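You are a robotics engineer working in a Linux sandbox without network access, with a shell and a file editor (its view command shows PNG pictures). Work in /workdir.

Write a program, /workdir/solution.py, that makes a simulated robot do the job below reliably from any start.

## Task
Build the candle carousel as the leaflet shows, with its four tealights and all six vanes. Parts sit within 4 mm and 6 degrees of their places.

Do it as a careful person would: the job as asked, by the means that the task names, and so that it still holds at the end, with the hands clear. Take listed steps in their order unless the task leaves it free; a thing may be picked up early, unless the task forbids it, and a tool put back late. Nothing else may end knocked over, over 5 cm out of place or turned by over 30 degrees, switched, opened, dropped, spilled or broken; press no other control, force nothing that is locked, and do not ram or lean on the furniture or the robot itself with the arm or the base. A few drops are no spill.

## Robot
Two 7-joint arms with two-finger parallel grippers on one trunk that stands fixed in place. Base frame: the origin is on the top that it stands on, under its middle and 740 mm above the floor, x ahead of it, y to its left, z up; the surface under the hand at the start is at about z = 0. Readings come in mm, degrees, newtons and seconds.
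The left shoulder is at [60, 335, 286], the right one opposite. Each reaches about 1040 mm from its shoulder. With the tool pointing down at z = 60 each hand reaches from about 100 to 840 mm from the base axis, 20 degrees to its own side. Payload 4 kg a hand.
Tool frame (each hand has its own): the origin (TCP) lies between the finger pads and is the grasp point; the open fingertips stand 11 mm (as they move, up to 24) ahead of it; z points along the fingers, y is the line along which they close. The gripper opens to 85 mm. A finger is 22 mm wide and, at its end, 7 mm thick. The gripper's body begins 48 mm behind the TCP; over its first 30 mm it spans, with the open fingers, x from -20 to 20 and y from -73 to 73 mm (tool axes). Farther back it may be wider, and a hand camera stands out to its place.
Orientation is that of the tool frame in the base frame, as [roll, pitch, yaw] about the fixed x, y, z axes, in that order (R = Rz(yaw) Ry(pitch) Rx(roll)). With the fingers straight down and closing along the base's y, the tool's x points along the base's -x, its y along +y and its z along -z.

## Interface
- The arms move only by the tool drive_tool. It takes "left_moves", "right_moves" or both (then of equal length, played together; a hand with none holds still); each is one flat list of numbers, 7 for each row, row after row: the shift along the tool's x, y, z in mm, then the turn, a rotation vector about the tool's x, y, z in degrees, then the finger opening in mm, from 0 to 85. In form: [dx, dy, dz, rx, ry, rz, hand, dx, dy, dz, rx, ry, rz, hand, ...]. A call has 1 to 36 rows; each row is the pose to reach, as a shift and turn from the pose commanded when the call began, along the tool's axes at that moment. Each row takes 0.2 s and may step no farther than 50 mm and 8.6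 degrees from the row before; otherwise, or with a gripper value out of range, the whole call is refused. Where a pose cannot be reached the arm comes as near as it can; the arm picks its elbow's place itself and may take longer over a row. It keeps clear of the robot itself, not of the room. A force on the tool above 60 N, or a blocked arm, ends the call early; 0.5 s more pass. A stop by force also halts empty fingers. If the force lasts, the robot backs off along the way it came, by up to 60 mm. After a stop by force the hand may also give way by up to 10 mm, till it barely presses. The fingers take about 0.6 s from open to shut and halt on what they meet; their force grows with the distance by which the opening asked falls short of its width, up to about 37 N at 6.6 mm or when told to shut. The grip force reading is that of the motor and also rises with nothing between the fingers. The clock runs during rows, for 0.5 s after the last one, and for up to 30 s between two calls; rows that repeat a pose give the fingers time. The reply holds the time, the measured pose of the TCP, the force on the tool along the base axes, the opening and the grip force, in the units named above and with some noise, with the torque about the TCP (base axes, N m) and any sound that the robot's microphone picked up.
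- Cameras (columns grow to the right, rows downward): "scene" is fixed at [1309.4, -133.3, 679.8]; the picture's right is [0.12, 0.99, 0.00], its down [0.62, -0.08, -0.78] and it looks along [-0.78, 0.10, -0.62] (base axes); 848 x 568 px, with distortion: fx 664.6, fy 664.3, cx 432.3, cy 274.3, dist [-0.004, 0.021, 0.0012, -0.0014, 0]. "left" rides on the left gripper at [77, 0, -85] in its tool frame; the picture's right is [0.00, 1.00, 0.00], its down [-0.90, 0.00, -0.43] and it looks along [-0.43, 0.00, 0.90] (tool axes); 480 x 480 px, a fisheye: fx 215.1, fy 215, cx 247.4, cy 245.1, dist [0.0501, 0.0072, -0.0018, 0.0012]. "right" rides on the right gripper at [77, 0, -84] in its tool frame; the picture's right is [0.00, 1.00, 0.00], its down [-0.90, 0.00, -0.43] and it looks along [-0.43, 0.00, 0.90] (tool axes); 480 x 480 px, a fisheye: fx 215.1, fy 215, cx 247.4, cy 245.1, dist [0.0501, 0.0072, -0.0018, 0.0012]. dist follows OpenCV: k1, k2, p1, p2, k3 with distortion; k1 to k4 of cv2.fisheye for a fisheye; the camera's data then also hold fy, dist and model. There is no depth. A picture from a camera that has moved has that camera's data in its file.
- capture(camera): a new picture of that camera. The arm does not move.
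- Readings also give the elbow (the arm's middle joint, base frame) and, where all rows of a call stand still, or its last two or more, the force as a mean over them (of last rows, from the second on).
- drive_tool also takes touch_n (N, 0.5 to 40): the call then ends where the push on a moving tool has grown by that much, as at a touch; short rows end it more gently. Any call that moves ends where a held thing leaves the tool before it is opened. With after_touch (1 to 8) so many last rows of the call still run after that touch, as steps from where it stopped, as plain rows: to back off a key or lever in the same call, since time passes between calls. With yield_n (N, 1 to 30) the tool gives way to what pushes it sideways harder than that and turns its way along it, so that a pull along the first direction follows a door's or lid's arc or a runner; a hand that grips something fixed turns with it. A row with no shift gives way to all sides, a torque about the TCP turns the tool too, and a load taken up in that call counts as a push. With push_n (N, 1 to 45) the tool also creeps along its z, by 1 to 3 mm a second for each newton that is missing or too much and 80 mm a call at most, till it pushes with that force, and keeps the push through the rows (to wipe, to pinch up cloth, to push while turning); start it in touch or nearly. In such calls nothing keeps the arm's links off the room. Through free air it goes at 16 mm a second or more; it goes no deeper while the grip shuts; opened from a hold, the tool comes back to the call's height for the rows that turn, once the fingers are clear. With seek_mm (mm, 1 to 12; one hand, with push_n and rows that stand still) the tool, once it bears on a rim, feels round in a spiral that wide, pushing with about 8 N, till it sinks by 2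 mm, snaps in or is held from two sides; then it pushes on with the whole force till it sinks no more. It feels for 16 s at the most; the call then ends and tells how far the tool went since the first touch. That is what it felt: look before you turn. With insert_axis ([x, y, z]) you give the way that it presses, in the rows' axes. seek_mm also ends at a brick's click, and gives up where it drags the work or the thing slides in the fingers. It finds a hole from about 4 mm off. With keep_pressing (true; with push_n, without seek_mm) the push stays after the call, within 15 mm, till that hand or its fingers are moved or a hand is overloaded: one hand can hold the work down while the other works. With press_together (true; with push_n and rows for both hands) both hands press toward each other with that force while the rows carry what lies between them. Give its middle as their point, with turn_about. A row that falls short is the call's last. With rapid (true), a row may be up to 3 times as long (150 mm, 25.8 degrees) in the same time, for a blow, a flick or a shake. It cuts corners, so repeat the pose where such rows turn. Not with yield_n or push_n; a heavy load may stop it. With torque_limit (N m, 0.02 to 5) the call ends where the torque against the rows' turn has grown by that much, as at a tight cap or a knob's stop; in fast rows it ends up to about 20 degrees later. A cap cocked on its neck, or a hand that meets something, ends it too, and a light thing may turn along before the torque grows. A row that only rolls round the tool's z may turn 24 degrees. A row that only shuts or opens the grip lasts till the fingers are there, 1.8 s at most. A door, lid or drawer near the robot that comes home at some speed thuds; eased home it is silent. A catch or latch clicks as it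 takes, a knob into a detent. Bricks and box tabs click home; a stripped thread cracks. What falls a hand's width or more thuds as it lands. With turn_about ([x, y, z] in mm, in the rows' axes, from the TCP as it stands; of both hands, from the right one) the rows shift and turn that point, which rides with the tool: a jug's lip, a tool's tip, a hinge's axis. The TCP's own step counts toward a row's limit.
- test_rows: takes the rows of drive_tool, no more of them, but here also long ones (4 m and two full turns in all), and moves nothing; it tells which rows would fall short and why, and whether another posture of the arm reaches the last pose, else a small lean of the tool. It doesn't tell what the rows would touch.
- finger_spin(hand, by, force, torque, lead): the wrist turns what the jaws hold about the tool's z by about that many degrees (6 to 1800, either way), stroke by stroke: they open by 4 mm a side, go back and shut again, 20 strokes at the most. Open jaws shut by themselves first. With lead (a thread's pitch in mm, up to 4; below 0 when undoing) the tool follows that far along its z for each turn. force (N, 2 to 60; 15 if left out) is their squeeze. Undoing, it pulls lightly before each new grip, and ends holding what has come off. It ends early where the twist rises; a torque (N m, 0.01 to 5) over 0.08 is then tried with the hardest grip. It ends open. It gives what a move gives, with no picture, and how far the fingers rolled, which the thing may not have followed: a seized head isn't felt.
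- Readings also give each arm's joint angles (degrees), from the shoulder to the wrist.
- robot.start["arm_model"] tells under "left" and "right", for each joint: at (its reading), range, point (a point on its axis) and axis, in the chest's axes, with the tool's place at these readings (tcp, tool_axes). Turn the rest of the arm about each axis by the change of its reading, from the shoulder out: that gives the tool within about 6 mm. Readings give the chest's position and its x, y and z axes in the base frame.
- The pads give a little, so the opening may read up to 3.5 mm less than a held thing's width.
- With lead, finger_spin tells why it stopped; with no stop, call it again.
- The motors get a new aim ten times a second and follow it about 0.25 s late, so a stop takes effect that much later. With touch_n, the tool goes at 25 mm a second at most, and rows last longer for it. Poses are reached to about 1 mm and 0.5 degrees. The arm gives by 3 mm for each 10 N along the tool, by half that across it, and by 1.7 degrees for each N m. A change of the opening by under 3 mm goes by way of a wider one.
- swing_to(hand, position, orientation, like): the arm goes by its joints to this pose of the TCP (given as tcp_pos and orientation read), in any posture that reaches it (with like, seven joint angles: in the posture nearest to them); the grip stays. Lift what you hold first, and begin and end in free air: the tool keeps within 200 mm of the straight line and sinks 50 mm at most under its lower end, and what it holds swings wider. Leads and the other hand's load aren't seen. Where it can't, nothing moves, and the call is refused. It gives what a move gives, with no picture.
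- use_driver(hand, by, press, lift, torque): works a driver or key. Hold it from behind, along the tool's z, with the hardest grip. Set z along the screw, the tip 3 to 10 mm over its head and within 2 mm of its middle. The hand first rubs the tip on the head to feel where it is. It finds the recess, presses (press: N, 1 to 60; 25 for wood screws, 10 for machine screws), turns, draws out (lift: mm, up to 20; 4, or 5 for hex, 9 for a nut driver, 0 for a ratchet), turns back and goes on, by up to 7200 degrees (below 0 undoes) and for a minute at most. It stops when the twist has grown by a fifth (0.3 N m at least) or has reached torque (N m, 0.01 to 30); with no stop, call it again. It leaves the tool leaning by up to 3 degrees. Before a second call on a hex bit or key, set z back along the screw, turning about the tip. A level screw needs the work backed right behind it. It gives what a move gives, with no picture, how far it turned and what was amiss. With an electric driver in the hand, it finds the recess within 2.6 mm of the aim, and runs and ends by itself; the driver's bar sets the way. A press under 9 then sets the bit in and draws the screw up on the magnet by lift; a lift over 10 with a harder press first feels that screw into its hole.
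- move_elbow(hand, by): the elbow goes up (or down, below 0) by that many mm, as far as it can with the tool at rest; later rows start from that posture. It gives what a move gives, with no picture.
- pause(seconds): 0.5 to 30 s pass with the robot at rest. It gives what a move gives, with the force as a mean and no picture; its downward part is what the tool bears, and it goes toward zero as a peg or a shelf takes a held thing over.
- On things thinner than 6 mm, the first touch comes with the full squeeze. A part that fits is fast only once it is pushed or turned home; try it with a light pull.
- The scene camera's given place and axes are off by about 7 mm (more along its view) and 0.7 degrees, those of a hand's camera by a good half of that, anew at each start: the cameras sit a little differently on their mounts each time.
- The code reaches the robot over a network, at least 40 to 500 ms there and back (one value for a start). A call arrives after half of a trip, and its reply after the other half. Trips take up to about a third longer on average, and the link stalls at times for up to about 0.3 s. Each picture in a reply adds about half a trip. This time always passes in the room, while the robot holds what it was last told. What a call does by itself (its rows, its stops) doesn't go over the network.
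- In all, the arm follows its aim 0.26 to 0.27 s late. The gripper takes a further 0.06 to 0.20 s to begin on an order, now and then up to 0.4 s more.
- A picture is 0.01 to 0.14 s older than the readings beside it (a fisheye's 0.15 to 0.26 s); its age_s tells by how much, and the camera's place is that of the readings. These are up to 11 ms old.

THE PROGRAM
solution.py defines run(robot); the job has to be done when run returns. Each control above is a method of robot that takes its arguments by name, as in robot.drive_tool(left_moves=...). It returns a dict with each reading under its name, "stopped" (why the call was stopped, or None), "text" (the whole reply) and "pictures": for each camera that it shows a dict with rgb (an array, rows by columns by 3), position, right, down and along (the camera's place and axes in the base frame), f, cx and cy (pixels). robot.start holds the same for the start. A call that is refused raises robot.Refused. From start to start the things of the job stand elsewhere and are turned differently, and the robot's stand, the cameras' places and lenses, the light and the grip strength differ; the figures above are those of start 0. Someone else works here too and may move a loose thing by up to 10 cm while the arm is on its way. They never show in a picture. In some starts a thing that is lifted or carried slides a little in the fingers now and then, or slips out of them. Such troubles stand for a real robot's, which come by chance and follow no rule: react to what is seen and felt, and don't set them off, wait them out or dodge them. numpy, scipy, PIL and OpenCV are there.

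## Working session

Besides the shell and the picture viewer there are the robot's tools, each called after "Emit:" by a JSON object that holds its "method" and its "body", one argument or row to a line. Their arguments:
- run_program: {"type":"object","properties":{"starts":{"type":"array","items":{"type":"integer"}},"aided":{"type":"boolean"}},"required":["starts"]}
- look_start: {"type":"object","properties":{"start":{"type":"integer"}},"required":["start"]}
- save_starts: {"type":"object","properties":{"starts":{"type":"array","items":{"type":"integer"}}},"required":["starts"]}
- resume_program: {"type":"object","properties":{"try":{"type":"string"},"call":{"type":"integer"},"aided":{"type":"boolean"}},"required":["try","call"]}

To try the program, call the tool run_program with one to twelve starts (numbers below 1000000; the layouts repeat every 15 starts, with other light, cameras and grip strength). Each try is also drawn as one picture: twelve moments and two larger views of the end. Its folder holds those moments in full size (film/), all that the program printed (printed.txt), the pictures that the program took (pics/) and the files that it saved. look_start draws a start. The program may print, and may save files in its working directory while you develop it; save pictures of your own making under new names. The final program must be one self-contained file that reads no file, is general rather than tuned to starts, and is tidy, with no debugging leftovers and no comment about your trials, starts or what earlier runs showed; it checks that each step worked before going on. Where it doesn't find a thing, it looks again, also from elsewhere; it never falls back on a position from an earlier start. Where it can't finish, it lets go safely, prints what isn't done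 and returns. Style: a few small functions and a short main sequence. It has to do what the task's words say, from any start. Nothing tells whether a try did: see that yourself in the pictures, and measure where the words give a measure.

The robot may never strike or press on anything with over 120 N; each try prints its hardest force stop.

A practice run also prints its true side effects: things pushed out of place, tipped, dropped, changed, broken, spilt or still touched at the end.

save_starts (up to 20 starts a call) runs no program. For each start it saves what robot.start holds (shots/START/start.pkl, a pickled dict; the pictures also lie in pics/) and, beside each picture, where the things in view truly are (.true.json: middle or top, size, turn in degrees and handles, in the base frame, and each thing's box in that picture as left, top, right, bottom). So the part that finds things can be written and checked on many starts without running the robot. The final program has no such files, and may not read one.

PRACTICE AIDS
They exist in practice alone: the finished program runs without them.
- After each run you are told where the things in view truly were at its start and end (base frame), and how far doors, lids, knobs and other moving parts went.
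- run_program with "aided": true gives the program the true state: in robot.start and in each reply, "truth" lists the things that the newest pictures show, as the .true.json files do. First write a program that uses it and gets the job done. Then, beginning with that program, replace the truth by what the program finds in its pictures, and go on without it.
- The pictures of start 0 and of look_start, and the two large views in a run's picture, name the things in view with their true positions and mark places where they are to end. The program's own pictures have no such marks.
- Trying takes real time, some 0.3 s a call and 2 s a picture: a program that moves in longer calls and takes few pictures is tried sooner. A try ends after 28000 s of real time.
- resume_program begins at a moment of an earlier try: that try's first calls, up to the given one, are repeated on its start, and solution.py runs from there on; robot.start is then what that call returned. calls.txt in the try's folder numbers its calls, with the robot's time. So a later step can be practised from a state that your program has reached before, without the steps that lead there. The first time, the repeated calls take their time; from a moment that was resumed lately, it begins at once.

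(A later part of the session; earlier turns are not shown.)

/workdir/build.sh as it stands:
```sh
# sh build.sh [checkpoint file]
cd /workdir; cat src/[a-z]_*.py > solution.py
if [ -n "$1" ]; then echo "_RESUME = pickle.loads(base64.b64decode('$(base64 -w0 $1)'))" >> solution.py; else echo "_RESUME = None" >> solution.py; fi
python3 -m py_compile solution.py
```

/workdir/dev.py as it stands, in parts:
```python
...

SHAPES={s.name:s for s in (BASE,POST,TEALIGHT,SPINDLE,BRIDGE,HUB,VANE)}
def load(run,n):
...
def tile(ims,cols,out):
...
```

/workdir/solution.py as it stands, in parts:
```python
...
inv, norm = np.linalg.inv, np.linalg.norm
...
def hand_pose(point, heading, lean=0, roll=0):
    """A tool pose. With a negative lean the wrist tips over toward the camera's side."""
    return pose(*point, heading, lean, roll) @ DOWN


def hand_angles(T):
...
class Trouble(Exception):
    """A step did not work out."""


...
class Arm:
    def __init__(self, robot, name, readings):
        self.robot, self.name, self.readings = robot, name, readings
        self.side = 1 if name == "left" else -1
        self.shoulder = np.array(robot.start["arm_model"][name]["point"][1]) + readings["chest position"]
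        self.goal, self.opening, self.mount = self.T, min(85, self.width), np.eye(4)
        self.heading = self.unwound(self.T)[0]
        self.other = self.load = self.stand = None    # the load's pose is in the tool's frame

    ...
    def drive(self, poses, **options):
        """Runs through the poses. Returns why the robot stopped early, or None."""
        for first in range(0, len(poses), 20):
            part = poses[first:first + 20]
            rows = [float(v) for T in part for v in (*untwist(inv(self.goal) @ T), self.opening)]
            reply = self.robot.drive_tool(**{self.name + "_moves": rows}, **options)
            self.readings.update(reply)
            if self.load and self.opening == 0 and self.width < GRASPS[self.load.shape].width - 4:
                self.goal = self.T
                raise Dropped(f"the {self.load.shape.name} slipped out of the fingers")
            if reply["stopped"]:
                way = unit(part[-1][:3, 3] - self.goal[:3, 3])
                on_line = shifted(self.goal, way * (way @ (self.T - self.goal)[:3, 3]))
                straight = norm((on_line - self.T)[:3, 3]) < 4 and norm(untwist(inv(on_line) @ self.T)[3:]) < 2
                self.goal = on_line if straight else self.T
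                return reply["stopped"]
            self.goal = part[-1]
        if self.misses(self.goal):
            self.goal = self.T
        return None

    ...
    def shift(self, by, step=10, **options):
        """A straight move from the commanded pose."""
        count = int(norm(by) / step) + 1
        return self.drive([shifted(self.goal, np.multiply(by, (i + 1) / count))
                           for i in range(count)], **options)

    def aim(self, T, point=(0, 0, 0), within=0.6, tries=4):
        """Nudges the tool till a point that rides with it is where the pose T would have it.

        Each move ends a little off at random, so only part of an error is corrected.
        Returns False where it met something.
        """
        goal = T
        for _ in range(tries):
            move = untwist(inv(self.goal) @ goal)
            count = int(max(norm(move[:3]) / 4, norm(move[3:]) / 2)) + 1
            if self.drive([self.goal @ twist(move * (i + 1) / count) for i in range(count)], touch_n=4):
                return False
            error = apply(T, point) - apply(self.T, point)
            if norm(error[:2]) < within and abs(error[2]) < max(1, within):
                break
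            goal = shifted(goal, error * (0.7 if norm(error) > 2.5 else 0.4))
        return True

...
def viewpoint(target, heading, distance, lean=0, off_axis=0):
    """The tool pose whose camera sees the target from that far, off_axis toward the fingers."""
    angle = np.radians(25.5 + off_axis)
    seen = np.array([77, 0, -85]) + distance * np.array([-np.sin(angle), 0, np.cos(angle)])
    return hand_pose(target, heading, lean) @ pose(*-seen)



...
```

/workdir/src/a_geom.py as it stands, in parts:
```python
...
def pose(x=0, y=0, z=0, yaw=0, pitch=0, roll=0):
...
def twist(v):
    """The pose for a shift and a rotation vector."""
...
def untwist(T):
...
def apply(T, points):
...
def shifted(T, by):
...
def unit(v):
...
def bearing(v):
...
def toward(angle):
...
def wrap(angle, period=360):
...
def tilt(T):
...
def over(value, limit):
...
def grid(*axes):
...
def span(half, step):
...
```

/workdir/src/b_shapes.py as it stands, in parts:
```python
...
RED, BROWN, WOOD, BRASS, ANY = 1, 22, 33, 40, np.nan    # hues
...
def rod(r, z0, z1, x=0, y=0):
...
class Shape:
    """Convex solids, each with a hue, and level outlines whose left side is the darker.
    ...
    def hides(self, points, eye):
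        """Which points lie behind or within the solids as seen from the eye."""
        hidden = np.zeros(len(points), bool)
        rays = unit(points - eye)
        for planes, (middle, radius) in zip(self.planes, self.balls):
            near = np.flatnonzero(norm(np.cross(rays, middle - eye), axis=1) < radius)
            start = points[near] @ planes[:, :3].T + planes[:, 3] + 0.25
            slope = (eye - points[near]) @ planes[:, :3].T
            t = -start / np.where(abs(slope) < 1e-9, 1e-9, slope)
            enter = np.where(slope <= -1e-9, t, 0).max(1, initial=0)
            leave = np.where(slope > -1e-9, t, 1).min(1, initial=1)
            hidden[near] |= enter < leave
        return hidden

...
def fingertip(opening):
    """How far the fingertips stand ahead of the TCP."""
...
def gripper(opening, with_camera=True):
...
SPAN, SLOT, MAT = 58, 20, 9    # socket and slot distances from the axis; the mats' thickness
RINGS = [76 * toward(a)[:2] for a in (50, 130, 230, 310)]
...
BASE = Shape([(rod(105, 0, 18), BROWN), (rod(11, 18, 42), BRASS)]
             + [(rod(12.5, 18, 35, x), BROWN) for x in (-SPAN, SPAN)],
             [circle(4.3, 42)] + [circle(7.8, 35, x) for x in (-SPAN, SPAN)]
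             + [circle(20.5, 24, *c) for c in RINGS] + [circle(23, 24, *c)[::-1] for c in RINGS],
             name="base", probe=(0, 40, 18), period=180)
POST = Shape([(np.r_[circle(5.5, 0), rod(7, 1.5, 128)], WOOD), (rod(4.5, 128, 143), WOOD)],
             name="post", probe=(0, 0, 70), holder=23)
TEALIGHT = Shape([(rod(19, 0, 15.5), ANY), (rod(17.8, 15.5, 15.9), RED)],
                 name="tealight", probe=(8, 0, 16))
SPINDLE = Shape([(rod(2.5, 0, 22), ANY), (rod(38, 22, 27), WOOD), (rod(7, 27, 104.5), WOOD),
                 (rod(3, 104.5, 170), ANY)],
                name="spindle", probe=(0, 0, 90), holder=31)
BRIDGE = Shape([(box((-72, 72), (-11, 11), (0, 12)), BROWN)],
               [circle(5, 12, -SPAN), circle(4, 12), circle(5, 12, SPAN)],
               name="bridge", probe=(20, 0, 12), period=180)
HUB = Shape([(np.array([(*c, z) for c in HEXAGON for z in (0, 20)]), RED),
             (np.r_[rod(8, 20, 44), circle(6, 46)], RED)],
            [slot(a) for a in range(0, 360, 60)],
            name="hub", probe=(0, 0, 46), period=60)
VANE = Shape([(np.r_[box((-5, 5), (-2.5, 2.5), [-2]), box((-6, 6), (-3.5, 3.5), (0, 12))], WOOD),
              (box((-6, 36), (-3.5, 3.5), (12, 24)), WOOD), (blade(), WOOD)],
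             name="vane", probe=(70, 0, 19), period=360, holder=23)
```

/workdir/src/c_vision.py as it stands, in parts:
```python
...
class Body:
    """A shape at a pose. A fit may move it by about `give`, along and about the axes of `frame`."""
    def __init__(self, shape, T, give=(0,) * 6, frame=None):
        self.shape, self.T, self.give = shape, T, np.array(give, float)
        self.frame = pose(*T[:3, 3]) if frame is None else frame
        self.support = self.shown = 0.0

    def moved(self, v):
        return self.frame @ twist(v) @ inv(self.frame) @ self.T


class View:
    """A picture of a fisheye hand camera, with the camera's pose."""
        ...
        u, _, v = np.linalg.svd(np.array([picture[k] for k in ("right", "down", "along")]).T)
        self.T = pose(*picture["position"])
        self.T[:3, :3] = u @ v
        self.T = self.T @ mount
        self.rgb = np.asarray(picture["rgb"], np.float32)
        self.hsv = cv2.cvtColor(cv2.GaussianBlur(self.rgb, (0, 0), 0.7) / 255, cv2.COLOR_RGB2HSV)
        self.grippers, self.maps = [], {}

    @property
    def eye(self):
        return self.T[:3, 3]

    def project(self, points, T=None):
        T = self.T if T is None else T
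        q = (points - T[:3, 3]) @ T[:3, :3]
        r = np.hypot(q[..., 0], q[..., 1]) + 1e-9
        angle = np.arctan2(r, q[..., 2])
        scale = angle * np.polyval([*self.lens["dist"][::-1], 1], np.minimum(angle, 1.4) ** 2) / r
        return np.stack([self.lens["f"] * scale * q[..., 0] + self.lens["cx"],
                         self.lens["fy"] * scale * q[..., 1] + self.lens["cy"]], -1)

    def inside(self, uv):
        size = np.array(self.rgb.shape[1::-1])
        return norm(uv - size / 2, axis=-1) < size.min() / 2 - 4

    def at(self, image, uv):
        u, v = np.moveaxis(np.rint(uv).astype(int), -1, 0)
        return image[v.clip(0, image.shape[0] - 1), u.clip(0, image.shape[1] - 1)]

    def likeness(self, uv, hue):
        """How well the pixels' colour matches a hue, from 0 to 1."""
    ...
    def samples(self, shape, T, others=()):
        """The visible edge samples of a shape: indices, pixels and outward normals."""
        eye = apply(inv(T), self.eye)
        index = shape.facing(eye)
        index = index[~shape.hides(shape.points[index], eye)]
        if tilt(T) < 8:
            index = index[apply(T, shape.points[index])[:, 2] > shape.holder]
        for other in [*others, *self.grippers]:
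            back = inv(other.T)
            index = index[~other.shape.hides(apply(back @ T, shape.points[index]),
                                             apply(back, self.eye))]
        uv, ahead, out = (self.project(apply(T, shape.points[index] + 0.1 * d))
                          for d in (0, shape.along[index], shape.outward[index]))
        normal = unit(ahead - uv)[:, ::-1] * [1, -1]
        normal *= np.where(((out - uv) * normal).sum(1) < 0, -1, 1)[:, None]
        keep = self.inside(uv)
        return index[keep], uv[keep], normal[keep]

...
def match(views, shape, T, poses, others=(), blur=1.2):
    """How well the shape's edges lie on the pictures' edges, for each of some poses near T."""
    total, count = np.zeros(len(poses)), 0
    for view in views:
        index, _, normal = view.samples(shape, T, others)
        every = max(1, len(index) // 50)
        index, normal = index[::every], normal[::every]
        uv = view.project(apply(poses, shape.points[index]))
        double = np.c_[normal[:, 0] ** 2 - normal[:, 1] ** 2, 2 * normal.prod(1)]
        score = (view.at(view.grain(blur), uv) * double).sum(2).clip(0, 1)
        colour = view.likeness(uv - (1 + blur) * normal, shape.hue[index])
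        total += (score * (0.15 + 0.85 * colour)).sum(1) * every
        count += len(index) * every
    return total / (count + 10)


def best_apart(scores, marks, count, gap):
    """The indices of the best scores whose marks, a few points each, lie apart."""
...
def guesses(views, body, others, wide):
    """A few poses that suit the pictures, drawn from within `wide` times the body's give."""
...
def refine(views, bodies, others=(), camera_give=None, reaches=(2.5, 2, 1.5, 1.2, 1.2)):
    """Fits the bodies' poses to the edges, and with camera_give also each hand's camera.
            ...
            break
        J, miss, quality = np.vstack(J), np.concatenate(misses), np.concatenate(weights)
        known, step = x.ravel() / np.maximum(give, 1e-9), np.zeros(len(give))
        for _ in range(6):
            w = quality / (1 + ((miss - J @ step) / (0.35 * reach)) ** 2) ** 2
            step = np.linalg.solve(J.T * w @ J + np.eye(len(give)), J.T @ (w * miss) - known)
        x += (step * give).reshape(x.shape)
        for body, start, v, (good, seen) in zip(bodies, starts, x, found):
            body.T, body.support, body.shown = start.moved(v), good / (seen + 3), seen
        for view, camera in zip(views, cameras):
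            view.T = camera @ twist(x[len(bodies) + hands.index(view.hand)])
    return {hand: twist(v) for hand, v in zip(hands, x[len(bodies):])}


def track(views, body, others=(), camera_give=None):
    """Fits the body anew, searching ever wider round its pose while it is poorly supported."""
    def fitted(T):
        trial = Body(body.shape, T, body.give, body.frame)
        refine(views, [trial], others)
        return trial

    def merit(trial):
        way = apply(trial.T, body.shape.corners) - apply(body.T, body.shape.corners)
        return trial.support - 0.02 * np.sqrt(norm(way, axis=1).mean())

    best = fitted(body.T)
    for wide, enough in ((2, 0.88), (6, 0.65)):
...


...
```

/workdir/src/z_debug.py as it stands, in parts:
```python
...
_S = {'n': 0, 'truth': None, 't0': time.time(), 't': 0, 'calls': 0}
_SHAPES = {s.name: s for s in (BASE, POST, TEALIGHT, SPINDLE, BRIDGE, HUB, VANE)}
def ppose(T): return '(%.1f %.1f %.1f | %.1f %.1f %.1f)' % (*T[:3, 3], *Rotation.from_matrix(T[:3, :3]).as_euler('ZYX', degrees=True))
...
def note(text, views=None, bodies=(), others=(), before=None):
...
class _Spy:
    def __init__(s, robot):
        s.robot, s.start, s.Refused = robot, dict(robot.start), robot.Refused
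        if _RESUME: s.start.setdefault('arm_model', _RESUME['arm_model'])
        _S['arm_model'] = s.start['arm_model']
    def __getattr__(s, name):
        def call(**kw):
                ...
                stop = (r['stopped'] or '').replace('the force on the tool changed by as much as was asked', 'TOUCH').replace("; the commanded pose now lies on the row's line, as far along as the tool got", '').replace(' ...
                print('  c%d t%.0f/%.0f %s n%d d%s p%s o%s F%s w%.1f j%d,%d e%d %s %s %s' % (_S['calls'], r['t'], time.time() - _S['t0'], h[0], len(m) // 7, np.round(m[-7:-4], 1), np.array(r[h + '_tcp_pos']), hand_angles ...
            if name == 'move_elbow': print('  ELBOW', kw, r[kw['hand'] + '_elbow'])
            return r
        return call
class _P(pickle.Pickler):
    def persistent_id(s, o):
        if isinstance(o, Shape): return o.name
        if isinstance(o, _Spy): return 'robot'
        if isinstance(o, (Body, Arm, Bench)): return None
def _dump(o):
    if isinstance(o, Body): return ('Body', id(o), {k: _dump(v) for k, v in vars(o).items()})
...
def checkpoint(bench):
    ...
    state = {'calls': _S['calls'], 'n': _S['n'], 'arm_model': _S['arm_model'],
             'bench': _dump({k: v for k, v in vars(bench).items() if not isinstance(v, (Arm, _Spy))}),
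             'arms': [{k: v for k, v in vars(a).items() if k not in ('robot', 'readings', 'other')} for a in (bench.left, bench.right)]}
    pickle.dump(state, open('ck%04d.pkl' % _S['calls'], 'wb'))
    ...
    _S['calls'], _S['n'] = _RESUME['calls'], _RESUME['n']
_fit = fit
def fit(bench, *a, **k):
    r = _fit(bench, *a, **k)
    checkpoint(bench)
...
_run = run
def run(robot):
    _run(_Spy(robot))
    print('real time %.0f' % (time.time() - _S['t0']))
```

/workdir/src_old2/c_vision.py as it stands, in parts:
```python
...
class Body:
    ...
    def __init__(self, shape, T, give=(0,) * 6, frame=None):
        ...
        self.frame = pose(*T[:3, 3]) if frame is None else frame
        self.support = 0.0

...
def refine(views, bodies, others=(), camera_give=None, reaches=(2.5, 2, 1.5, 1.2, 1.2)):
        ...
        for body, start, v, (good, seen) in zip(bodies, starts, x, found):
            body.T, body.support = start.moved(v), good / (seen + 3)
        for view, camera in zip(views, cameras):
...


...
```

```bash
cd /workdir && python3 - <<'E'
s=open('/workdir/src/c_vision.py').read()
s=s[:s.index('def track(')]+'''def track(views, body, others=()):
    """Fits the body anew, searching ever wider round its pose while it is poorly supported."""
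    def fitted(T):
        trial = Body(body.shape, T, body.give, body.frame)
        refine(views, [trial], others)
        return trial

    def merit(trial):
        way = apply(trial.T, body.shape.corners) - apply(body.T, body.shape.corners)
        return trial.support - 0.02 * np.sqrt(norm(way, axis=1).mean())

    best = fitted(body.T)
    for wide, enough in ((2, 0.88), (6, 0.65)):
        if best.support < enough:
            best = max([best, *map(fitted, guesses(views, body, others, wide))], key=merit)
    body.T, body.support = best.T, best.support
    return body


def resting(shape, T, up=1, rock=0.3):
    """A body that may have slid and turned on a level surface, and risen and rocked a little."""
    turn = 3 if shape.period or tilt(T) > 20 else 0
    return Body(shape, T, (3, 3, up, rock, rock, turn), pose(*apply(T, shape.probe)))


def sweep(views, shape, rest, centre, radius, others):
    """Scored poses of a shape that lies in one way anywhere round a point, turned any way."""
    probe = apply(rest, shape.probe)
    spots = grid(span(radius, 4), span(radius, 4), [probe[2]])
    spots = spots[norm(spots[:, :2], axis=1) <= radius] + [*centre[:2], 0]
    shown = [v.likeness(v.project(spots), shape.main_hue) * v.sees(spots) for v in views]
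    spots = spots[np.max(shown, axis=0) > 0.4]
    _, cells = np.unique(spots[:, :2] // 90, axis=0, return_inverse=True)
    period = shape.period if tilt(rest) < 20 else 360
    for cell, yaw in itertools.product(np.unique(cells), range(0, period or 1, 5)):
        group = spots[cells == cell]
        turned = pose(yaw=yaw) @ pose(*-probe) @ rest
        poses = shifted(turned, group)
        scores = match(views, shape, shifted(turned, group.mean(0)), poses, others, blur=1.8)
        yield from ((scores[i], poses[i]) for i in np.argsort(-scores)[:20])


def find(views, shape, rests, centre, radius, others=(), count=1, least=0.55, **give):
    """Up to count bodies of a shape round a point, the best supported first."""
    swept = [hit for rest in rests for hit in sweep(views, shape, rest, centre, radius, others)]
    if not swept:
        return []
    scores, poses = map(np.array, zip(*swept))
    found = [track(views, resting(shape, poses[i], **give), others)
             for i in best_apart(scores, apply(poses, shape.corners), 4 * count + 6, 15)]
    kept = []
    for body in sorted(found, key=lambda b: -b.support):
        shown = np.mean([view.sees(apply(body.T, shape.points)) for view in views])
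        clear = all(norm(body.middle - other.middle) > 20
                    for other in [*kept, *others] if other.shape is shape)
        if body.support >= least and shown > 0.6 and clear:
            kept.append(body)
    return kept[:count]


'''
s=s.replace("self.support = self.shown = 0.0","self.support = 0.0")
s=s.replace("body.T, body.support, body.shown = start.moved(v), good / (seen + 3), seen","body.T, body.support = start.moved(v), good / (seen + 3)")
s=s.replace('''    def moved(self, v):''','''    @property
    def points(self):
        return apply(self.T, self.shape.points)

    @property
    def middle(self):
        return apply(self.T, self.shape.middle)

    def hides(self, points, eye):
        return self.shape.hides(apply(inv(self.T), points), apply(inv(self.T), eye))

    def moved(self, v):''')
s=s.replace('''            back = inv(other.T)
            index = index[~other.shape.hides(apply(back @ T, shape.points[index]),
                                             apply(back, self.eye))]
''','''            index = index[~other.hides(apply(T, shape.points[index]), self.eye)]
''')
s=s.replace('''    def at(self, image, uv):''','''    def sees(self, points):
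        hidden = np.any([hand.hides(points, self.eye) for hand in self.grippers], axis=0)
        return self.inside(self.project(points)) & ~hidden

    def at(self, image, uv):''')
s=s.replace("view.sees(apply(body.T, shape.points))","view.sees(body.points)")
open('/workdir/src/c_vision.py','w').write(s)
s=open('/workdir/src/b_shapes.py').read()
s=s.replace('''        for planes, (middle, radius) in zip(self.planes, self.balls):
            near = np.flatnonzero(norm(np.cross(rays, middle - eye), axis=1) < radius)
''','''        for planes, (middle, radius) in zip(self.planes, self.balls):
            near = np.flatnonzero((rays @ (middle - eye)) ** 2 > norm(middle - eye) ** 2 - radius ** 2)
            if len(near) == 0:
                continue
''')
s=s.replace('''             name="vane", probe=(70, 0, 19), period=360, holder=23)
''','''             name="vane", probe=(70, 0, 19), period=360, holder=23)
COLUMN = Shape([(rod(48, 0, 340), ANY)], name="column")    # what the arms and the mast stand on

''')
open('/workdir/src/b_shapes.py','w').write(s)
E
cat > src/d_arm.py <<'E'
# ------------------------------------------------------------------ arms

DOWN = pose(yaw=180, roll=180)    # fingers down, the camera looking along +x
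UPPER_ARM, FOREARM, WRIST = 421, 314, 310    # the last is from the wrist to the TCP
NEAREST, FARTHEST, MOST_BEND = 268, 720, 106    # the wrist's easy range: from the shoulder, degrees


def hand_pose(x, y, z, heading, lean=0, roll=0):
    """A tool pose. With a negative lean the wrist tips over toward the camera's side."""
    return pose(x, y, z, heading, lean, roll) @ DOWN


def hand_values(T):
    return np.r_[T[:3, 3], Rotation.from_matrix((T @ DOWN)[:3, :3]).as_euler("ZYX", degrees=True)]


def viewpoint(target, heading, distance, lean=0, off_axis=0):
    """The tool pose whose camera sees the target from that far, off_axis toward the fingers."""
    angle = np.radians(25.5 + off_axis)
    back = pose(distance * np.sin(angle) - 77, 0, 85 - distance * np.cos(angle))
    return hand_pose(*target, heading, lean) @ back


class Trouble(Exception):
    """A step did not work out."""


class Arm:
    def __init__(self, robot, name, readings):
        self.robot, self.name, self.readings = robot, name, readings
        self.side = 1 if name == "left" else -1
        self.shoulder = np.add(robot.start["arm_model"][name]["point"][1], readings["chest position"])
        self.goal, self.opening, self.mount = self.T, 85.0, np.eye(4)
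        self.other = None
        self.load = self.hold = None    # the held body, posed in the tool's frame, and where it is held

    def reading(self, key):
        return self.readings[f"{self.name}_{key}"]

    @property
    def T(self):
        return pose(*self.reading("tcp_pos"), *self.reading("orientation")[::-1])

    @property
    def width(self):
        return self.reading("grip_width")

    def body(self, with_camera=True):
        return Body(gripper(round(self.width), with_camera), self.T)

    def elbow(self, T):
        """Where the elbow is with the tool at this pose: up, and a little outward."""
        line = apply(T, (0, 0, -WRIST)) - self.shoulder
        length = norm(line, axis=-1, keepdims=True)
        along = np.minimum(UPPER_ARM, (UPPER_ARM ** 2 - FOREARM ** 2 + length ** 2) / (2 * length))
        aside = unit(np.cross((0, 0, 1), line))
        out = unit(np.cross(unit(line), aside) + 0.3 * self.side * aside)
        return self.shoulder + along * unit(line) + np.sqrt(UPPER_ARM ** 2 - along ** 2) * out

    def wrist(self, T):
        """The last three joint angles for a pose: the forearm's twist, the bend and the spin."""
        elbow = self.elbow(T)
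        forearm = unit(apply(T, (0, 0, -WRIST)) - elbow)
        x, y, z = np.moveaxis((forearm[..., None] * T[..., :3, :3]).sum(-2), -1, 0)
        hinges = unit(np.cross(elbow - self.shoulder, forearm)) * unit(np.cross(forearm, T[..., :3, 2]))
        return np.degrees([np.arccos(hinges.sum(-1)), np.arccos(z), np.arctan2(-y, x)])

    def strain(self, T):
        """How far a pose lies outside of what the arm reaches at ease with its elbow up."""
        line = apply(T, (0, 0, -WRIST)) - self.shoulder
        reach, (turn, bend, spin) = norm(line, axis=-1), self.wrist(T)
        return (over(reach, FARTHEST) + over(NEAREST, reach) + over(170, norm(line[..., :2], axis=-1)) / 5
                + over(turn, 140) + 3 * over(bend, MOST_BEND) + over(15, bend) + over(abs(spin), 150) / 3)

    def winding(self, poses):
        """How far the last joint would pass its stop on the way through the poses."""
        spins = np.r_[self.reading("joint angles")[6], self.wrist(poses)[2]]
        return over(abs(np.unwrap(spins, period=360)[1:]), 175).max()

    def raise_elbow(self):
        if self.reading("elbow")[2] < self.elbow(self.T)[2] - 30:
            self.readings.update(self.robot.move_elbow(hand=self.name, by=400))

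    def rows(self, poses):
        values = [(*untwist(inv(self.goal) @ T), self.opening) for T in poses]
        return {self.name + "_moves": np.ravel(values).tolist()}

    def reaches(self, poses):
        """Asks the robot whether it could run through the poses."""
        some = poses[np.linspace(0, len(poses) - 1, min(len(poses), 30)).round().astype(int)]
        try:
            return "fall short" not in self.robot.test_rows(**self.rows(some))["text"]
        except self.robot.Refused:
            return False

    def misses(self, T):
        error = untwist(inv(T) @ self.T)
        return norm(error[:3]) > 12 or norm(error[3:]) > 5

    def drive(self, poses, **options):
        """Runs through the poses. Returns False where it was stopped or fell short."""
        for part in np.array_split(poses, len(poses) // 21 + 1):
            reply = self.robot.drive_tool(**self.rows(part), **options)
            self.readings.update(reply)
            if reply["stopped"]:
                way = unit(part[-1][:3, 3] - self.goal[:3, 3])
                self.goal = shifted(self.goal, way * (way @ (self.T - self.goal)[:3, 3]))
                if norm(untwist(inv(self.goal) @ self.T) * [1, 1, 1, 2, 2, 2]) > 5:
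                    self.goal = self.T
            else:
                self.goal = self.T if self.misses(part[-1]) else part[-1]
            if self.load and self.width < 1.5:
                raise Trouble(f"the {self.load.shape.name} slipped out of the fingers")
            if reply["stopped"] or self.misses(part[-1]):
                return False
        return True

    def move(self, T, step=10, **options):
        """A straight move from the commanded pose."""
        change = untwist(inv(self.goal) @ T)
        count = int(max(norm(change[:3]) / step, norm(change[3:]) / 2)) + 1
        return self.drive(self.goal @ twist(np.linspace(0 * change, change, count + 1)[1:]), **options)

    def rise(self, by, **options):
        return self.move(shifted(self.goal, (0, 0, by)), **options)

    def aim(self, T, point=(0, 0, 0), within=0.6, tries=4):
        """Nudges the tool till a point that rides with it is where the pose T would have it.

        Each move ends a little off at random, so only part of an error is corrected.
        Returns False where it met something.
        """
        goal = T
        for _ in range(tries):
            if not self.move(goal, step=4, touch_n=4):
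                return False
            error = apply(T, point) - apply(self.T, point)
            if norm(error[:2]) < within and abs(error[2]) < max(1, within):
                break
            goal = shifted(goal, error * (0.7 if norm(error) > 2.5 else 0.4))
        return True

    def grip(self, opening):
        self.opening = float(np.clip(opening, 0, 85))
        self.drive(self.goal[None])

    def look(self):
        view = View(self.robot.capture(camera=self.name)["pictures"][self.name], self.name, self.mount)
        view.grippers = [self.body(False), self.other.body()]
        return view


# ------------------------------------------------------------------ the bench

class Bench:
    """The two arms and what is known of the things on the table."""

    def __init__(self, robot):
        readings = dict(robot.start)
        self.arms = self.left, self.right = Arm(robot, "left", readings), Arm(robot, "right", readings)
        self.left.other, self.right.other = self.right, self.left
        self.columns = [Body(COLUMN, pose(*xy)) for xy in ((0, 0), *(a.shoulder[:2] for a in self.arms))]
        self.base, self.loose, self.fitted = None, [], []
        self.lost = []    # parts to be looked for, at their last known poses
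        self.taken = np.zeros((0, 3))    # points of the things as first seen; their holders stay there
        self.area = None    # the sides of the polygon round those points

    def things(self, *ignored):
        return [b for b in [self.base, *self.loose, *self.fitted] if b and b not in ignored]

    def around(self, *ignored):
        return self.things(*ignored) + self.columns

    def placed(self, shape):
        return [b for b in self.fitted if b.shape is shape]

    def move(self, body, T):
        """Gives a body a new pose; what rides on it goes along."""
        for rider in self.fitted if body is self.base else self.placed(VANE) if body.shape is HUB else []:
            rider.T = T @ inv(body.T) @ rider.T
        body.T = T

    def lose(self, body):
        self.loose = [b for b in self.loose if b is not body]
        self.lost.append(body)

    def mark_area(self):
        self.taken = np.vstack([b.points[::5] for b in self.things()])
        self.area = ConvexHull(self.taken[:, :2]).equations

    def outside(self, points):
        """How far points lie outside of the area where the parts were laid out."""
        if self.area is None:
            return np.full(points.shape[:-1], np.inf)
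        return (points[..., :2] @ self.area[:, :2].T + self.area[:, 2]).max(-1)

    def unknown(self, points):
        """The height up to which other things, such as the leaflet, may stand at these points."""
        return np.clip(1.7 * (self.outside(points) - 70), MAT, 280)

    def headroom(self, points, margin):
        """For each set of points, how far it is above the things within a margin of it."""
        floor = np.full(points.shape[:-1], float(MAT))
        for body in self.things():
            radius = norm((body.points - body.middle)[:, :2], axis=1).max() + margin
            near = norm((points - body.middle)[..., :2], axis=-1) < radius
            floor[near] = np.maximum(floor[near], body.points[:, 2].max())
        return (points[..., 2] - floor).min(-1)

    def robot_points(self, arm):
        """Points on the columns and on the other hand."""
        return np.vstack([b.points[::8] for b in [*self.columns, arm.other.body()]])

    def obstacles(self, arm, *ignored):
        return np.vstack([self.robot_points(arm), *(b.points[::4] for b in self.things(*ignored))])


def clearance(T, opening, obstacles):
    near = obstacles[norm(obstacles - apply(T, (0, 0, -100)), axis=1) < 240]
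    return gripper(round(opening)).distance(apply(inv(T), near)) if len(near) else 100


def cramp(T, opening, obstacles):
    """The cost of having the hand this near to other things."""
    room = clearance(T, opening, obstacles)
    return 2 * over(20, room) + 40 * over(4, room)


def cheapest(costs, extra):
    """The least sum of a known cost and an extra that is dear to work out, and its index."""
    best = (np.inf, None)
    for i in np.argsort(costs):
        if costs[i] >= min(best[0], 1000):
            break
        best = min(best, (costs[i] + extra(i), i), key=lambda pair: pair[0])
    return best


# ------------------------------------------------------------------ travelling

def through(rows, step):
    """Evenly spaced hand values through the given ones."""
    legs = [rows[:1]]
    for a, b in zip(rows, rows[1:]):
        count = int(np.ceil(max(norm(b[:3] - a[:3]) / step, abs(b - a)[3:].sum() / 8) - 0.01))
        legs.append(np.linspace(a, b, count + 1)[1:])
    return np.vstack(legs)


def routes(start, end, low):
    """Ways between two hand values, turning either way round: straight ones, then detours."""
    for i in itertools.count():
        goal = np.r_[end[:3], start[3] + wrap(end[3] - start[3]) + (0, 360, -360)[i % 3], end[4:]]
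        shares = np.repeat([[1 / 3], [2 / 3]], 6, axis=1)
        if i >= 3:
            shares = np.sort(random.uniform(-0.3, 1.3, (2, 2)).clip(0, 1), axis=0).repeat(3, axis=1)
        rows = np.vstack([start, start + shares * (goal - start), goal])
        if i >= 3:
            rows[1:3, :2] += random.choice((0, 40, 90)) * random.normal(size=2)
            rows[1:3, 4:] *= random.choice((0, 1), (2, 1))
        if low:
            rows[1:3, 2] = min(start[2], goal[2])
        yield through(rows, 35)


def lifted(bench, arm, rows, outline):
    """The way lifted over what stands near it, up first and down last."""
    points = apply(hand_pose(*rows.T), outline)
    room = np.minimum(bench.headroom(points, 45 if arm.load else 80),
                      (points[..., 2] - bench.unknown(points)).min(1))
    needs = rows[:, 2] + over(18, room)
    heights = np.minimum(np.maximum.accumulate(needs), np.maximum.accumulate(needs[::-1])[::-1])
    return through(np.vstack([rows[0], np.c_[rows[:, :2], heights, rows[:, 3:]]]), 35 if arm.load else 48)


def plan_way(bench, arm, T):
    """Poses that lead the hand to above T: short, easy on the arm, and with a load low."""
    outline = arm.body().shape.points[::14]
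    outline = np.vstack([outline, arm.load.points[::6]]) if arm.load else outline
    robot, ways = cKDTree(bench.robot_points(arm)), []
    for rows in itertools.islice(routes(hand_values(arm.goal), hand_values(T), bool(arm.load)), 240):
        poses = hand_pose(*lifted(bench, arm, rows, outline).T)
        crowd = over(45, robot.query(apply(poses, outline[::3]), distance_upper_bound=45)[0].min(1))
        stress = arm.strain(poses) + crowd
        unease = stress.max() - max(stress[0], arm.strain(T)) + 3 * arm.winding(poses)
        length = len(poses) + (poses[:, 2, 3].sum() / 150 if arm.load else 0)
        ways.append((length + 3 * over(unease, 0) + 0.2 * stress.sum(), unease, poses))
        if len(ways) in (30 if arm.load else 3, 90) and min(ways, key=lambda way: way[0])[1] < 3:
            break
    for _, _, poses in sorted(ways, key=lambda way: way[0])[:10]:
        if arm.reaches(np.r_[poses, T[None]]):
            return poses
        note("way refused")  #D
    raise Trouble(f"the {arm.name} hand finds no way")


def travel(bench, arm, T):
    """Goes to the pose over all that stands on the way, and feels its way down at the end."""
    arm.raise_elbow()
    poses = plan_way(bench, arm, T)
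    ease = untwist(inv(poses[-1]) @ poses[-2:][0])
    poses = np.r_[poses[1:-1], poses[-1] @ twist(np.outer((0.25, 0.05, 0), ease))]
    for part in np.array_split(poses, len(poses) // 21 + 1):
        if not arm.drive(part):
            raise Trouble(f"the {arm.name} hand was held up on its way")
        arm.raise_elbow()
    if arm.goal[2, 3] > T[2, 3] + 1 and not arm.move(T, touch_n=5):
        arm.rise(20)
        raise Trouble(f"the {arm.name} hand met something on its way down")


def retire(bench, arm):
    """Takes the hand up and aside, out of the other's way."""
    T = hand_pose(500, 290 * arm.side, 330, -70 * -arm.side)
    if arm.misses(T):
        travel(bench, arm, T)


E
cat > src/e_work.py <<'E'
# ------------------------------------------------------------------ finding things

LAID_OUT = {TEALIGHT: pose(z=MAT), POST: pose(z=MAT), SPINDLE: pose(z=MAT + 2),
            BRIDGE: pose(z=MAT + 12), HUB: pose(z=MAT), VANE: pose(z=MAT + 2.8, pitch=3)}
RESTS = {    # pitch and roll of the ways in which a part comes to lie
    TEALIGHT: [(0, 0), (90, 0), (180, 0)], POST: [(0, 0), (90, 0)], SPINDLE: [(32, 0), (104, 0)],
    BRIDGE: [(0, 0), (0, 90)], HUB: [(0, 0), (90, 0), (133, 0)],
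    VANE: [(10, -28), (4, 155), (-8, 90), (-8, -90)],
}
COUNTS = {HUB: 1, BRIDGE: 1, SPINDLE: 1, POST: 2, TEALIGHT: 4, VANE: 6}


def rests(shape):
    """The poses of a part that lies on the table, on a mat or on the base."""
    poses = [pose(pitch=pitch, roll=roll) for pitch, roll in RESTS[shape]]
    return [shifted(T, (0, 0, level - apply(T, shape.points)[:, 2].min()))
            for T in poses for level in (0, MAT, 22)]


def lookouts(bench, arm, point, distances=(300, 340, 380)):
    """Goes round a point and yields views of it, each from another side."""
    arm.opening, options = 85, grid((20, 5, 35, -10), distances)
    for heading in bearing(arm.shoulder - point) + np.array([-40, 40, 0, -90, 90, -135, 135]):
        poses = viewpoint(point, heading, options[:, 1], options[:, 0], -14)
        points = apply(poses, gripper(85).points[::14])
        good = ((arm.strain(poses) < 3) & (bench.headroom(points, 30) > 25)
                & ((points[..., 2] > np.minimum(bench.unknown(points), 230)).all(1)))
        for T in poses[good]:
            if clearance(T, 85, bench.obstacles(arm)) > 40:
                try:
                    travel(bench, arm, T)
                    yield arm.look()
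                except Trouble as trouble:
                    print(trouble)
                break


def find_base(bench, arm, point, radius):
    for view in lookouts(bench, arm, np.array([*point[:2], 20])):
        for base in find([view], BASE, [pose()], point, radius, bench.loose, least=0.62):
            note("base", [view], [base])  #D
            return base
    raise Trouble("the base is not to be seen")


def calibrate(bench, arm):
    """Finds how the camera really sits on the hand, from views of the base all round."""
    views, seen, base = [], [], bench.base
    for turn, distance, lean in ((20, 220, 20), (110, 250, 0), (200, 210, 25), (285, 240, -10)):
        options = grid(span(30, 10), span(30, 5))
        poses = viewpoint(base.middle, arm.side * turn + options[:, 0], distance, lean + options[:, 1])
        costs = 5 * arm.strain(poses) + abs(options).sum(1) + 3 * over(110, poses[:, 2, 3])
        T = poses[costs.argmin()]
        travel(bench, arm, T)
        views.append(arm.look())
        seen.append(track(views[-1:], Body(BASE, base.T, (6, 6, 3, 0, 0, 2))).T[:3, 3])
    A = np.vstack([np.c_[np.eye(3), -view.T[:3, :3]] for view in views] + [0.3 * np.eye(6)[2:3]])
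    guess = np.linalg.lstsq(A, np.r_[np.concatenate(seen), 0], rcond=None)[0]
    for view in views:
        view.T = view.T @ pose(*guess[3:])
    body = Body(BASE, shifted(base.T, guess[:3] - base.T[:3, 3]), (3, 3, 1, 0.1, 0.1, 3))
    rest = refine(views, [body], camera_give=(3, 3, 3, 0.5, 0.5, 0.5), reaches=(3, 2.5, 2, 1.5, 1.2, 1.2))
    note("calibrate " + ppose(pose(*guess[3:]) @ rest[arm.name]), views, [body])  #D
    if body.support > 0.8:
        arm.mount, base.T = arm.mount @ pose(*guess[3:]) @ rest[arm.name], body.T
    return body.support > 0.8


def scan(bench, arm, shapes, point):
    """Looks round a point, from up to four sides, for the parts of these shapes as laid out."""
    missing = {shape: COUNTS[shape] for shape in shapes}
    views = itertools.islice(lookouts(bench, arm, np.array([*point, 20])), 4)
    for pair in itertools.pairwise(views):
        for shape in filter(missing.get, shapes):
            found = find(pair, shape, [LAID_OUT[shape]], point, 260, bench.around(), missing[shape])
            note("scan", pair, found, bench.things())  #D
            bench.loose += sorted(found, key=lambda b: norm(b.middle - arm.shoulder))
            missing[shape] -= len(found)
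        if not any(missing.values()):
            return
    bench.lost += [Body(shape, pose(*point)) for shape in shapes for _ in range(missing[shape])]


def survey(bench):
    """Finds the base, calibrates both hand cameras on it and finds the parts."""
    retire(bench, bench.right)
    bench.base = find_base(bench, bench.left, (480, 0), 220)
    bench.mark_area()
    for arm, shapes, side in ((bench.left, (HUB, BRIDGE, SPINDLE, POST), (250, 220)),
                              (bench.right, (TEALIGHT, VANE), (700, -220))):
        for _ in range(3):
            if calibrate(bench, arm):
                break
            bench.base = find_base(bench, arm, bench.base.middle, 150)
        else:
            raise Trouble(f"the {arm.name} camera cannot be calibrated")
        scan(bench, arm, shapes, side)
        bench.mark_area()


def locate(bench, arm, shape, point, radius, distances, sides, least):
    """The best candidates for a part that lies in any way round a point."""
    views = itertools.islice(lookouts(bench, arm, np.array([*point[:2], 15]), distances), sides)
    for pair in itertools.pairwise(views):
        found = find(pair, shape, [LAID_OUT[shape], *rests(shape)], point, radius, bench.around(),
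                     3 if radius > 60 else 1, least, up=2, rock=3)
        note("locate", pair, found, bench.things())  #D
        yield from found


def seek(bench, part, radius):
    """Looks for a lost part round its last known place, from afar and then from close by."""
    arm = bench.left if part.middle[1] > 0 else bench.right
    retire(bench, arm.other)
    for hint in locate(bench, arm, part.shape, part.middle, radius, (300, 340, 380), 4, 0.5):
        for found in locate(bench, arm, part.shape, hint.middle, 30, (190, 230, 270, 310, 350), 2, 0.6):
            bench.lost.remove(part)
            bench.loose.append(found)
            return


E
cat > src/f_grasp.py <<'E'
# ------------------------------------------------------------------ grasping

# Where a part is held: the middle of the contact, the width there and the gap of each open finger.
# The fingers close along y, after that is rolled about x and turned about z by one of the headings.
# A hold with leans suits the fitting, if the fingers stay above its floor.
Hold = collections.namedtuple("Hold", "point width gap headings leans floor roll", defaults=((), 0, 0))
ROUND, SLIGHT, STEEP = range(0, 360, 15), range(-30, 15, 5), range(-75, 35, 5)
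HOLDS = {
    TEALIGHT: [Hold((0, 0, 12), 38, 8, ROUND, SLIGHT, 6.5), Hold((0, 0, 4), 38, 8, ROUND)],
    POST: [Hold((0, 0, 114), 14, 10, ROUND, STEEP, 98), Hold((0, 0, 65), 14, 8, ROUND)],
    SPINDLE: [Hold((0, 0, 150), 6, 12, ROUND, SLIGHT, 131), Hold((0, 0, 92), 14, 9, ROUND, STEEP[:10], 72)],
    BRIDGE: [Hold((0, 0, 6), 22, 10, (0, 180), SLIGHT, 0), Hold((0, 0, 6), 12, 8, (0, 180), roll=90)],
    HUB: [Hold((0, 0, 12), 60, 9, ROUND[2::4], SLIGHT, 5), Hold((0, 0, 36), 16, 8, ROUND)],
    VANE: [Hold((11, 0, 19), 7, 5, (0,), SLIGHT, 13.5), Hold((18, 0, 18), 7, 5, (0, 180)),
           Hold((20, 0, 18), 12, 5, (0, 180), roll=90)],
}


def opened(hold):
    return hold.width + 2 * hold.gap


def room_below(T, hold, level):
    """How far the fingertips may pass the origin of each tool pose before they reach a level."""
    corner = 11 * abs(T[:, 2, 0]) + (opened(hold) / 2 + 8) * abs(T[:, 2, 1])
    return (T[:, 2, 3] - level - corner) / np.maximum(-T[:, 2, 2], 0.05)


def grasps(arm, part, hold, fitting):
    """The tool poses, in the part's frame, that take it by this hold as it lies, and their costs."""
    heading, lean = grid(hold.headings, hold.leans if fitting else range(-180, 180, 5)).T
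    G = pose(*hold.point, heading, 0, hold.roll) @ pose(pitch=lean) @ DOWN
    surface = part.points[:, 2].min()
    sink = np.minimum(room_below(part.T @ G, hold, surface + 1.5), 19)
    if fitting:
        sink = np.minimum(sink, room_below(G, hold, hold.floor))
    G = G @ pose(z=sink - fingertip(hold.width))
    T = part.T @ G
    good = (T[:, 2, 2] < -0.5) & (abs(T[:, 2, 1]) < 0.55) & (sink > -3)
    G, T, sink, lean = G[good], T[good], sink[good], lean[good]
    points = apply(T, gripper(opened(hold)).points[::5])
    costs = (4 * arm.strain(T) + 2 * arm.strain(T @ pose(z=-60)) + 5 * over(4, sink)
             + 0.5 * (180 - tilt(T)) + 0.5 * fitting * abs(lean) + 60 * abs(T[:, 2, 1])
             + 200 * over(surface, points[..., 2].min(1)))
    return G, costs + random.uniform(0, 4, len(costs))


def standoff(bench, T, hold):
    """The pose back along the tool from which the open hand looks at the part, with nothing above."""
    poses = T @ pose(z=-np.arange(30, 260, 10))
    free = bench.headroom(apply(poses, gripper(opened(hold)).points[::10]), 15) > 24
    return poses[free.argmax() if free.any() else -1]


def best_grasp(bench, arm, part, fitting, afterwards):
    """The cheapest grasp, counting the cost of what comes afterwards: cost, hold and tool pose."""
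    options = [(hold, G, cost) for hold in HOLDS[part.shape] if hold.leans or not fitting
               for G, cost in zip(*grasps(arm, part, hold, fitting))]
    obstacles = bench.obstacles(arm, part)

    def extra(i):
        hold, G, _ = options[i]
        T, hand = part.T @ G, gripper(opened(hold))
        if clearance(G, opened(hold), part.shape.points) < 2:
            return np.inf
        above, points = standoff(bench, T, hold), apply(T, hand.points[::10])
        line = shifted(T, np.linspace((0, 0, 0), (above - T)[:3, 3], 4))
        return (max(cramp(P, opened(hold), obstacles) for P in line) + 4 * arm.strain(above)
                + 0.3 * over(bench.unknown(points), points[:, 2] + MAT).max() + afterwards(hold, G))

    cost, i = cheapest([cost for _, _, cost in options], extra)
    return (cost, None, None) if i is None else (cost, *options[i][:2])


def pick(bench, arm, part, hold, G):
    """Looks at the part from close by and takes it up."""
    arm.opening, above = opened(hold), standoff(bench, part.T @ G, hold)
    travel(bench, arm, above)
    views = [arm.look()]
    seen = track(views, resting(part.shape, part.T, up=0.3), bench.things(part))
    note("pre-grasp", views, [seen], bench.things(part), part.T)  #D
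    bench.lose(part)
    if seen.support < 0.5:
        raise Trouble(f"the {part.shape.name} is not where it was")
    above, part.T = seen.T @ inv(part.T) @ above, seen.T
    if not (arm.aim(above @ pose(z=12), within=2) and arm.aim(part.T @ G, within=0.9)):
        arm.move(above)
        raise Trouble(f"the fingers met something beside the {part.shape.name}")
    held = inv(arm.T) @ part.T
    held[1, 3] -= apply(held, hold.point)[1]
    arm.grip(0)
    if abs(arm.width - hold.width) > 3.5:
        arm.grip(opened(hold))
        arm.move(above)
        raise Trouble(f"the fingers missed the {part.shape.name}")
    bench.lost.remove(part)
    arm.load, arm.hold = Body(part.shape, held), hold
    arm.rise(30, step=6)
    if norm((part.middle - bench.base.middle)[:2]) < 170:
        arm.move(shifted(above, (0, 0, 30)), touch_n=5)


def release(arm, way=(0, 0, 1)):
    """Opens the fingers and draws back the given way. Returns the part as it was left."""
    part, arm.load = Body(arm.load.shape, arm.T @ arm.load.T), None
    arm.grip(opened(arm.hold))
    below = part.points[:, 2].max() - arm.body().points[:, 2].min()
    arm.move(shifted(arm.goal, np.multiply(way, below + 30)), step=8)
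    return part


def laying(shape, hold, G):
    """The hand's pose at the origin that leaves a held part most nearly upright, and its cost."""
    lean, roll = grid(span(65, 5), span(65, 5)).T
    T = hand_pose(0, 0, 0, 0, lean, roll)
    P = T @ inv(G)
    hand, part = apply(T, gripper(opened(hold)).points[::10]), apply(P, shape.points[::3])
    level = np.minimum(hand[..., 2].min(1) - 2, part[..., 2].min(1))
    fall = part[..., 2].min(1) - level
    standing = (apply(P, shape.middle)[:, 2] - level) * (tilt(P) > 5)
    costs = 0.4 * tilt(P) + standing + 2 * fall + 0.2 * (180 - tilt(T)) + 5 * over(115, tilt(T))
    best = costs.argmin()
    return costs[best], shifted(T[best], (*-apply(P[best], shape.middle)[:2], -level[best]))


def set_down(bench, arm):
    """Lays the held part on a free spot, as nearly upright as the arm can turn it."""
    _, T = laying(arm.load.shape, arm.hold, inv(arm.load.T))
    spots = grid(span(400, 20), span(400, 20), [0]) + bench.base.T[:3, 3]
    spots = spots[bench.outside(spots) < -20]
    room = cKDTree(np.vstack([bench.taken, *(b.points for b in bench.things())])[:, :2]).query(spots[:, :2])[0]
    spot, heading = grid(np.argsort(-room)[:60], range(0, 360, 15)).astype(int).T
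    poses, obstacles = pose(*spots[spot].T, heading) @ T, bench.obstacles(arm)
    costs = 3 * (room.max() - room[spot]) + 4 * arm.strain(poses) + 2 * arm.strain(shifted(poses, (0, 0, 80)))
    T = poses[cheapest(costs, lambda i: cramp(poses[i], opened(arm.hold), obstacles))[1]]
    travel(bench, arm, shifted(T, (0, 0, 30)))
    arm.rise(-30, step=3, touch_n=2.5)
    bench.lose(release(arm, unit(np.array([0, 0, 0.5]) - T[:3, 2])))


# ------------------------------------------------------------------ fitting

GIVES = {    # how far a fitted part may have moved since it was last seen
    BASE: (2, 2, 0.3, 0.05, 0.05, 1.5), TEALIGHT: (1, 1, 1, 2, 2, 0), POST: (0.3, 0.3, 1, 1.5, 1.5, 0),
    SPINDLE: (0.3, 0.3, 1, 2, 2, 0), BRIDGE: (2, 2, 1.5, 1, 1, 1), HUB: (2, 2, 1.5, 1.5, 1.5, 6),
    VANE: (1, 1, 1.5, 1.5, 2, 2),
}
IN_HAND = (3, 0.4, 3, 0.3, 3, 0.3)    # how far a held part may have slid, along and about the tool's axes
CAMERA_PLAY = (0.4, 0.4, 0.4, 0.05, 0.05, 0.05)

# A stage of a fitting: its anchor gives the frame of the seats, found by looking at the targets.
# The part enters `depth` above its seat; it waits `aside` while the cameras look.
Stage = collections.namedtuple("Stage", "anchor targets depth press aside", defaults=(0, (0, 0, 0)))
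Step = collections.namedtuple("Step", "shape hand seats stages")


def on_base(bench):
    return bench.base.T


def on_posts(bench):
    a, b = (apply(post.T, (0, 0, 140)) for post in bench.placed(POST))
    return pose(*(a + b)[:2] / 2, 148, bearing(b - a))


def on_rod(bench):
    return pose(*apply(bench.placed(SPINDLE)[0].T, (0, 0, 170))[:2], 170, bearing(on_posts(bench)[:3, 0]))


def on_spindle(bench):
    return shifted(on_rod(bench), (0, 0, 2))


def on_hub(bench):
    return bench.placed(HUB)[0].T


STEPS = [
    Step(TEALIGHT, "right", pose(*np.repeat(RINGS, 24, axis=0).T, 20, np.tile(ROUND, 4)), [Stage(on_base, (), 5)]),
    Step(POST, "left", pose(np.repeat((-SPAN, SPAN), 24), 0, 20, np.tile(ROUND, 2)), [Stage(on_base, (), 15, 15)]),
    Step(SPINDLE, "left", pose(z=22, yaw=ROUND), [Stage(on_base, (), 20)]),
    Step(BRIDGE, "left", pose(yaw=(0, 180)),
         [Stage(on_rod, (POST, SPINDLE), 22, aside=(0, 40, 0)), Stage(on_posts, (POST,), 15, 15)]),
    Step(HUB, "left", pose(yaw=ROUND), [Stage(on_spindle, (SPINDLE, BRIDGE), 20, 15, (0, 0, 22))]),
    Step(VANE, "right", pose(yaw=range(0, 360, 60)) @ pose(SLOT, 0, 8), [Stage(on_hub, (HUB,), 14, 6)]),
]


def free_seats(bench, step):
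    """The seats still empty; of the hub's slots those that keep it best balanced."""
    places = (step.stages[-1].anchor(bench) @ step.seats)[:, :3, 3]
    taken = np.zeros(len(places), bool)
    for body in bench.placed(step.shape):
        taken |= norm(places - body.T[:3, 3], axis=1) < 10
    seats = step.seats[~taken]
    if step.shape is VANE:
        lopsided = norm(seats[:, :2, 3] + step.seats[taken, :2, 3].sum(0), axis=1)
        return seats[lopsided < lopsided.min() + 1]
    return seats


def best_seat(bench, arm, step, hold, G):
    """The cost of fitting the part with this grasp, and the seat where that is least."""
    seats, obstacles = free_seats(bench, step), bench.obstacles(arm)
    T = step.stages[-1].anchor(bench) @ seats @ G
    costs = (4 * arm.strain(T) + 3 * arm.strain(shifted(T, (0, 0, 70)))
             + 0.2 * view_cost(bearing(-T[:, :3, 0]), stand_for(arm.other)))
    cost, i = cheapest(costs, lambda i: cramp(shifted(T[i], (0, 0, 8)), opened(hold), obstacles))
    return cost, seats[i]


def stand_for(arm):
    """The direction from the base in which a hand likes to watch."""
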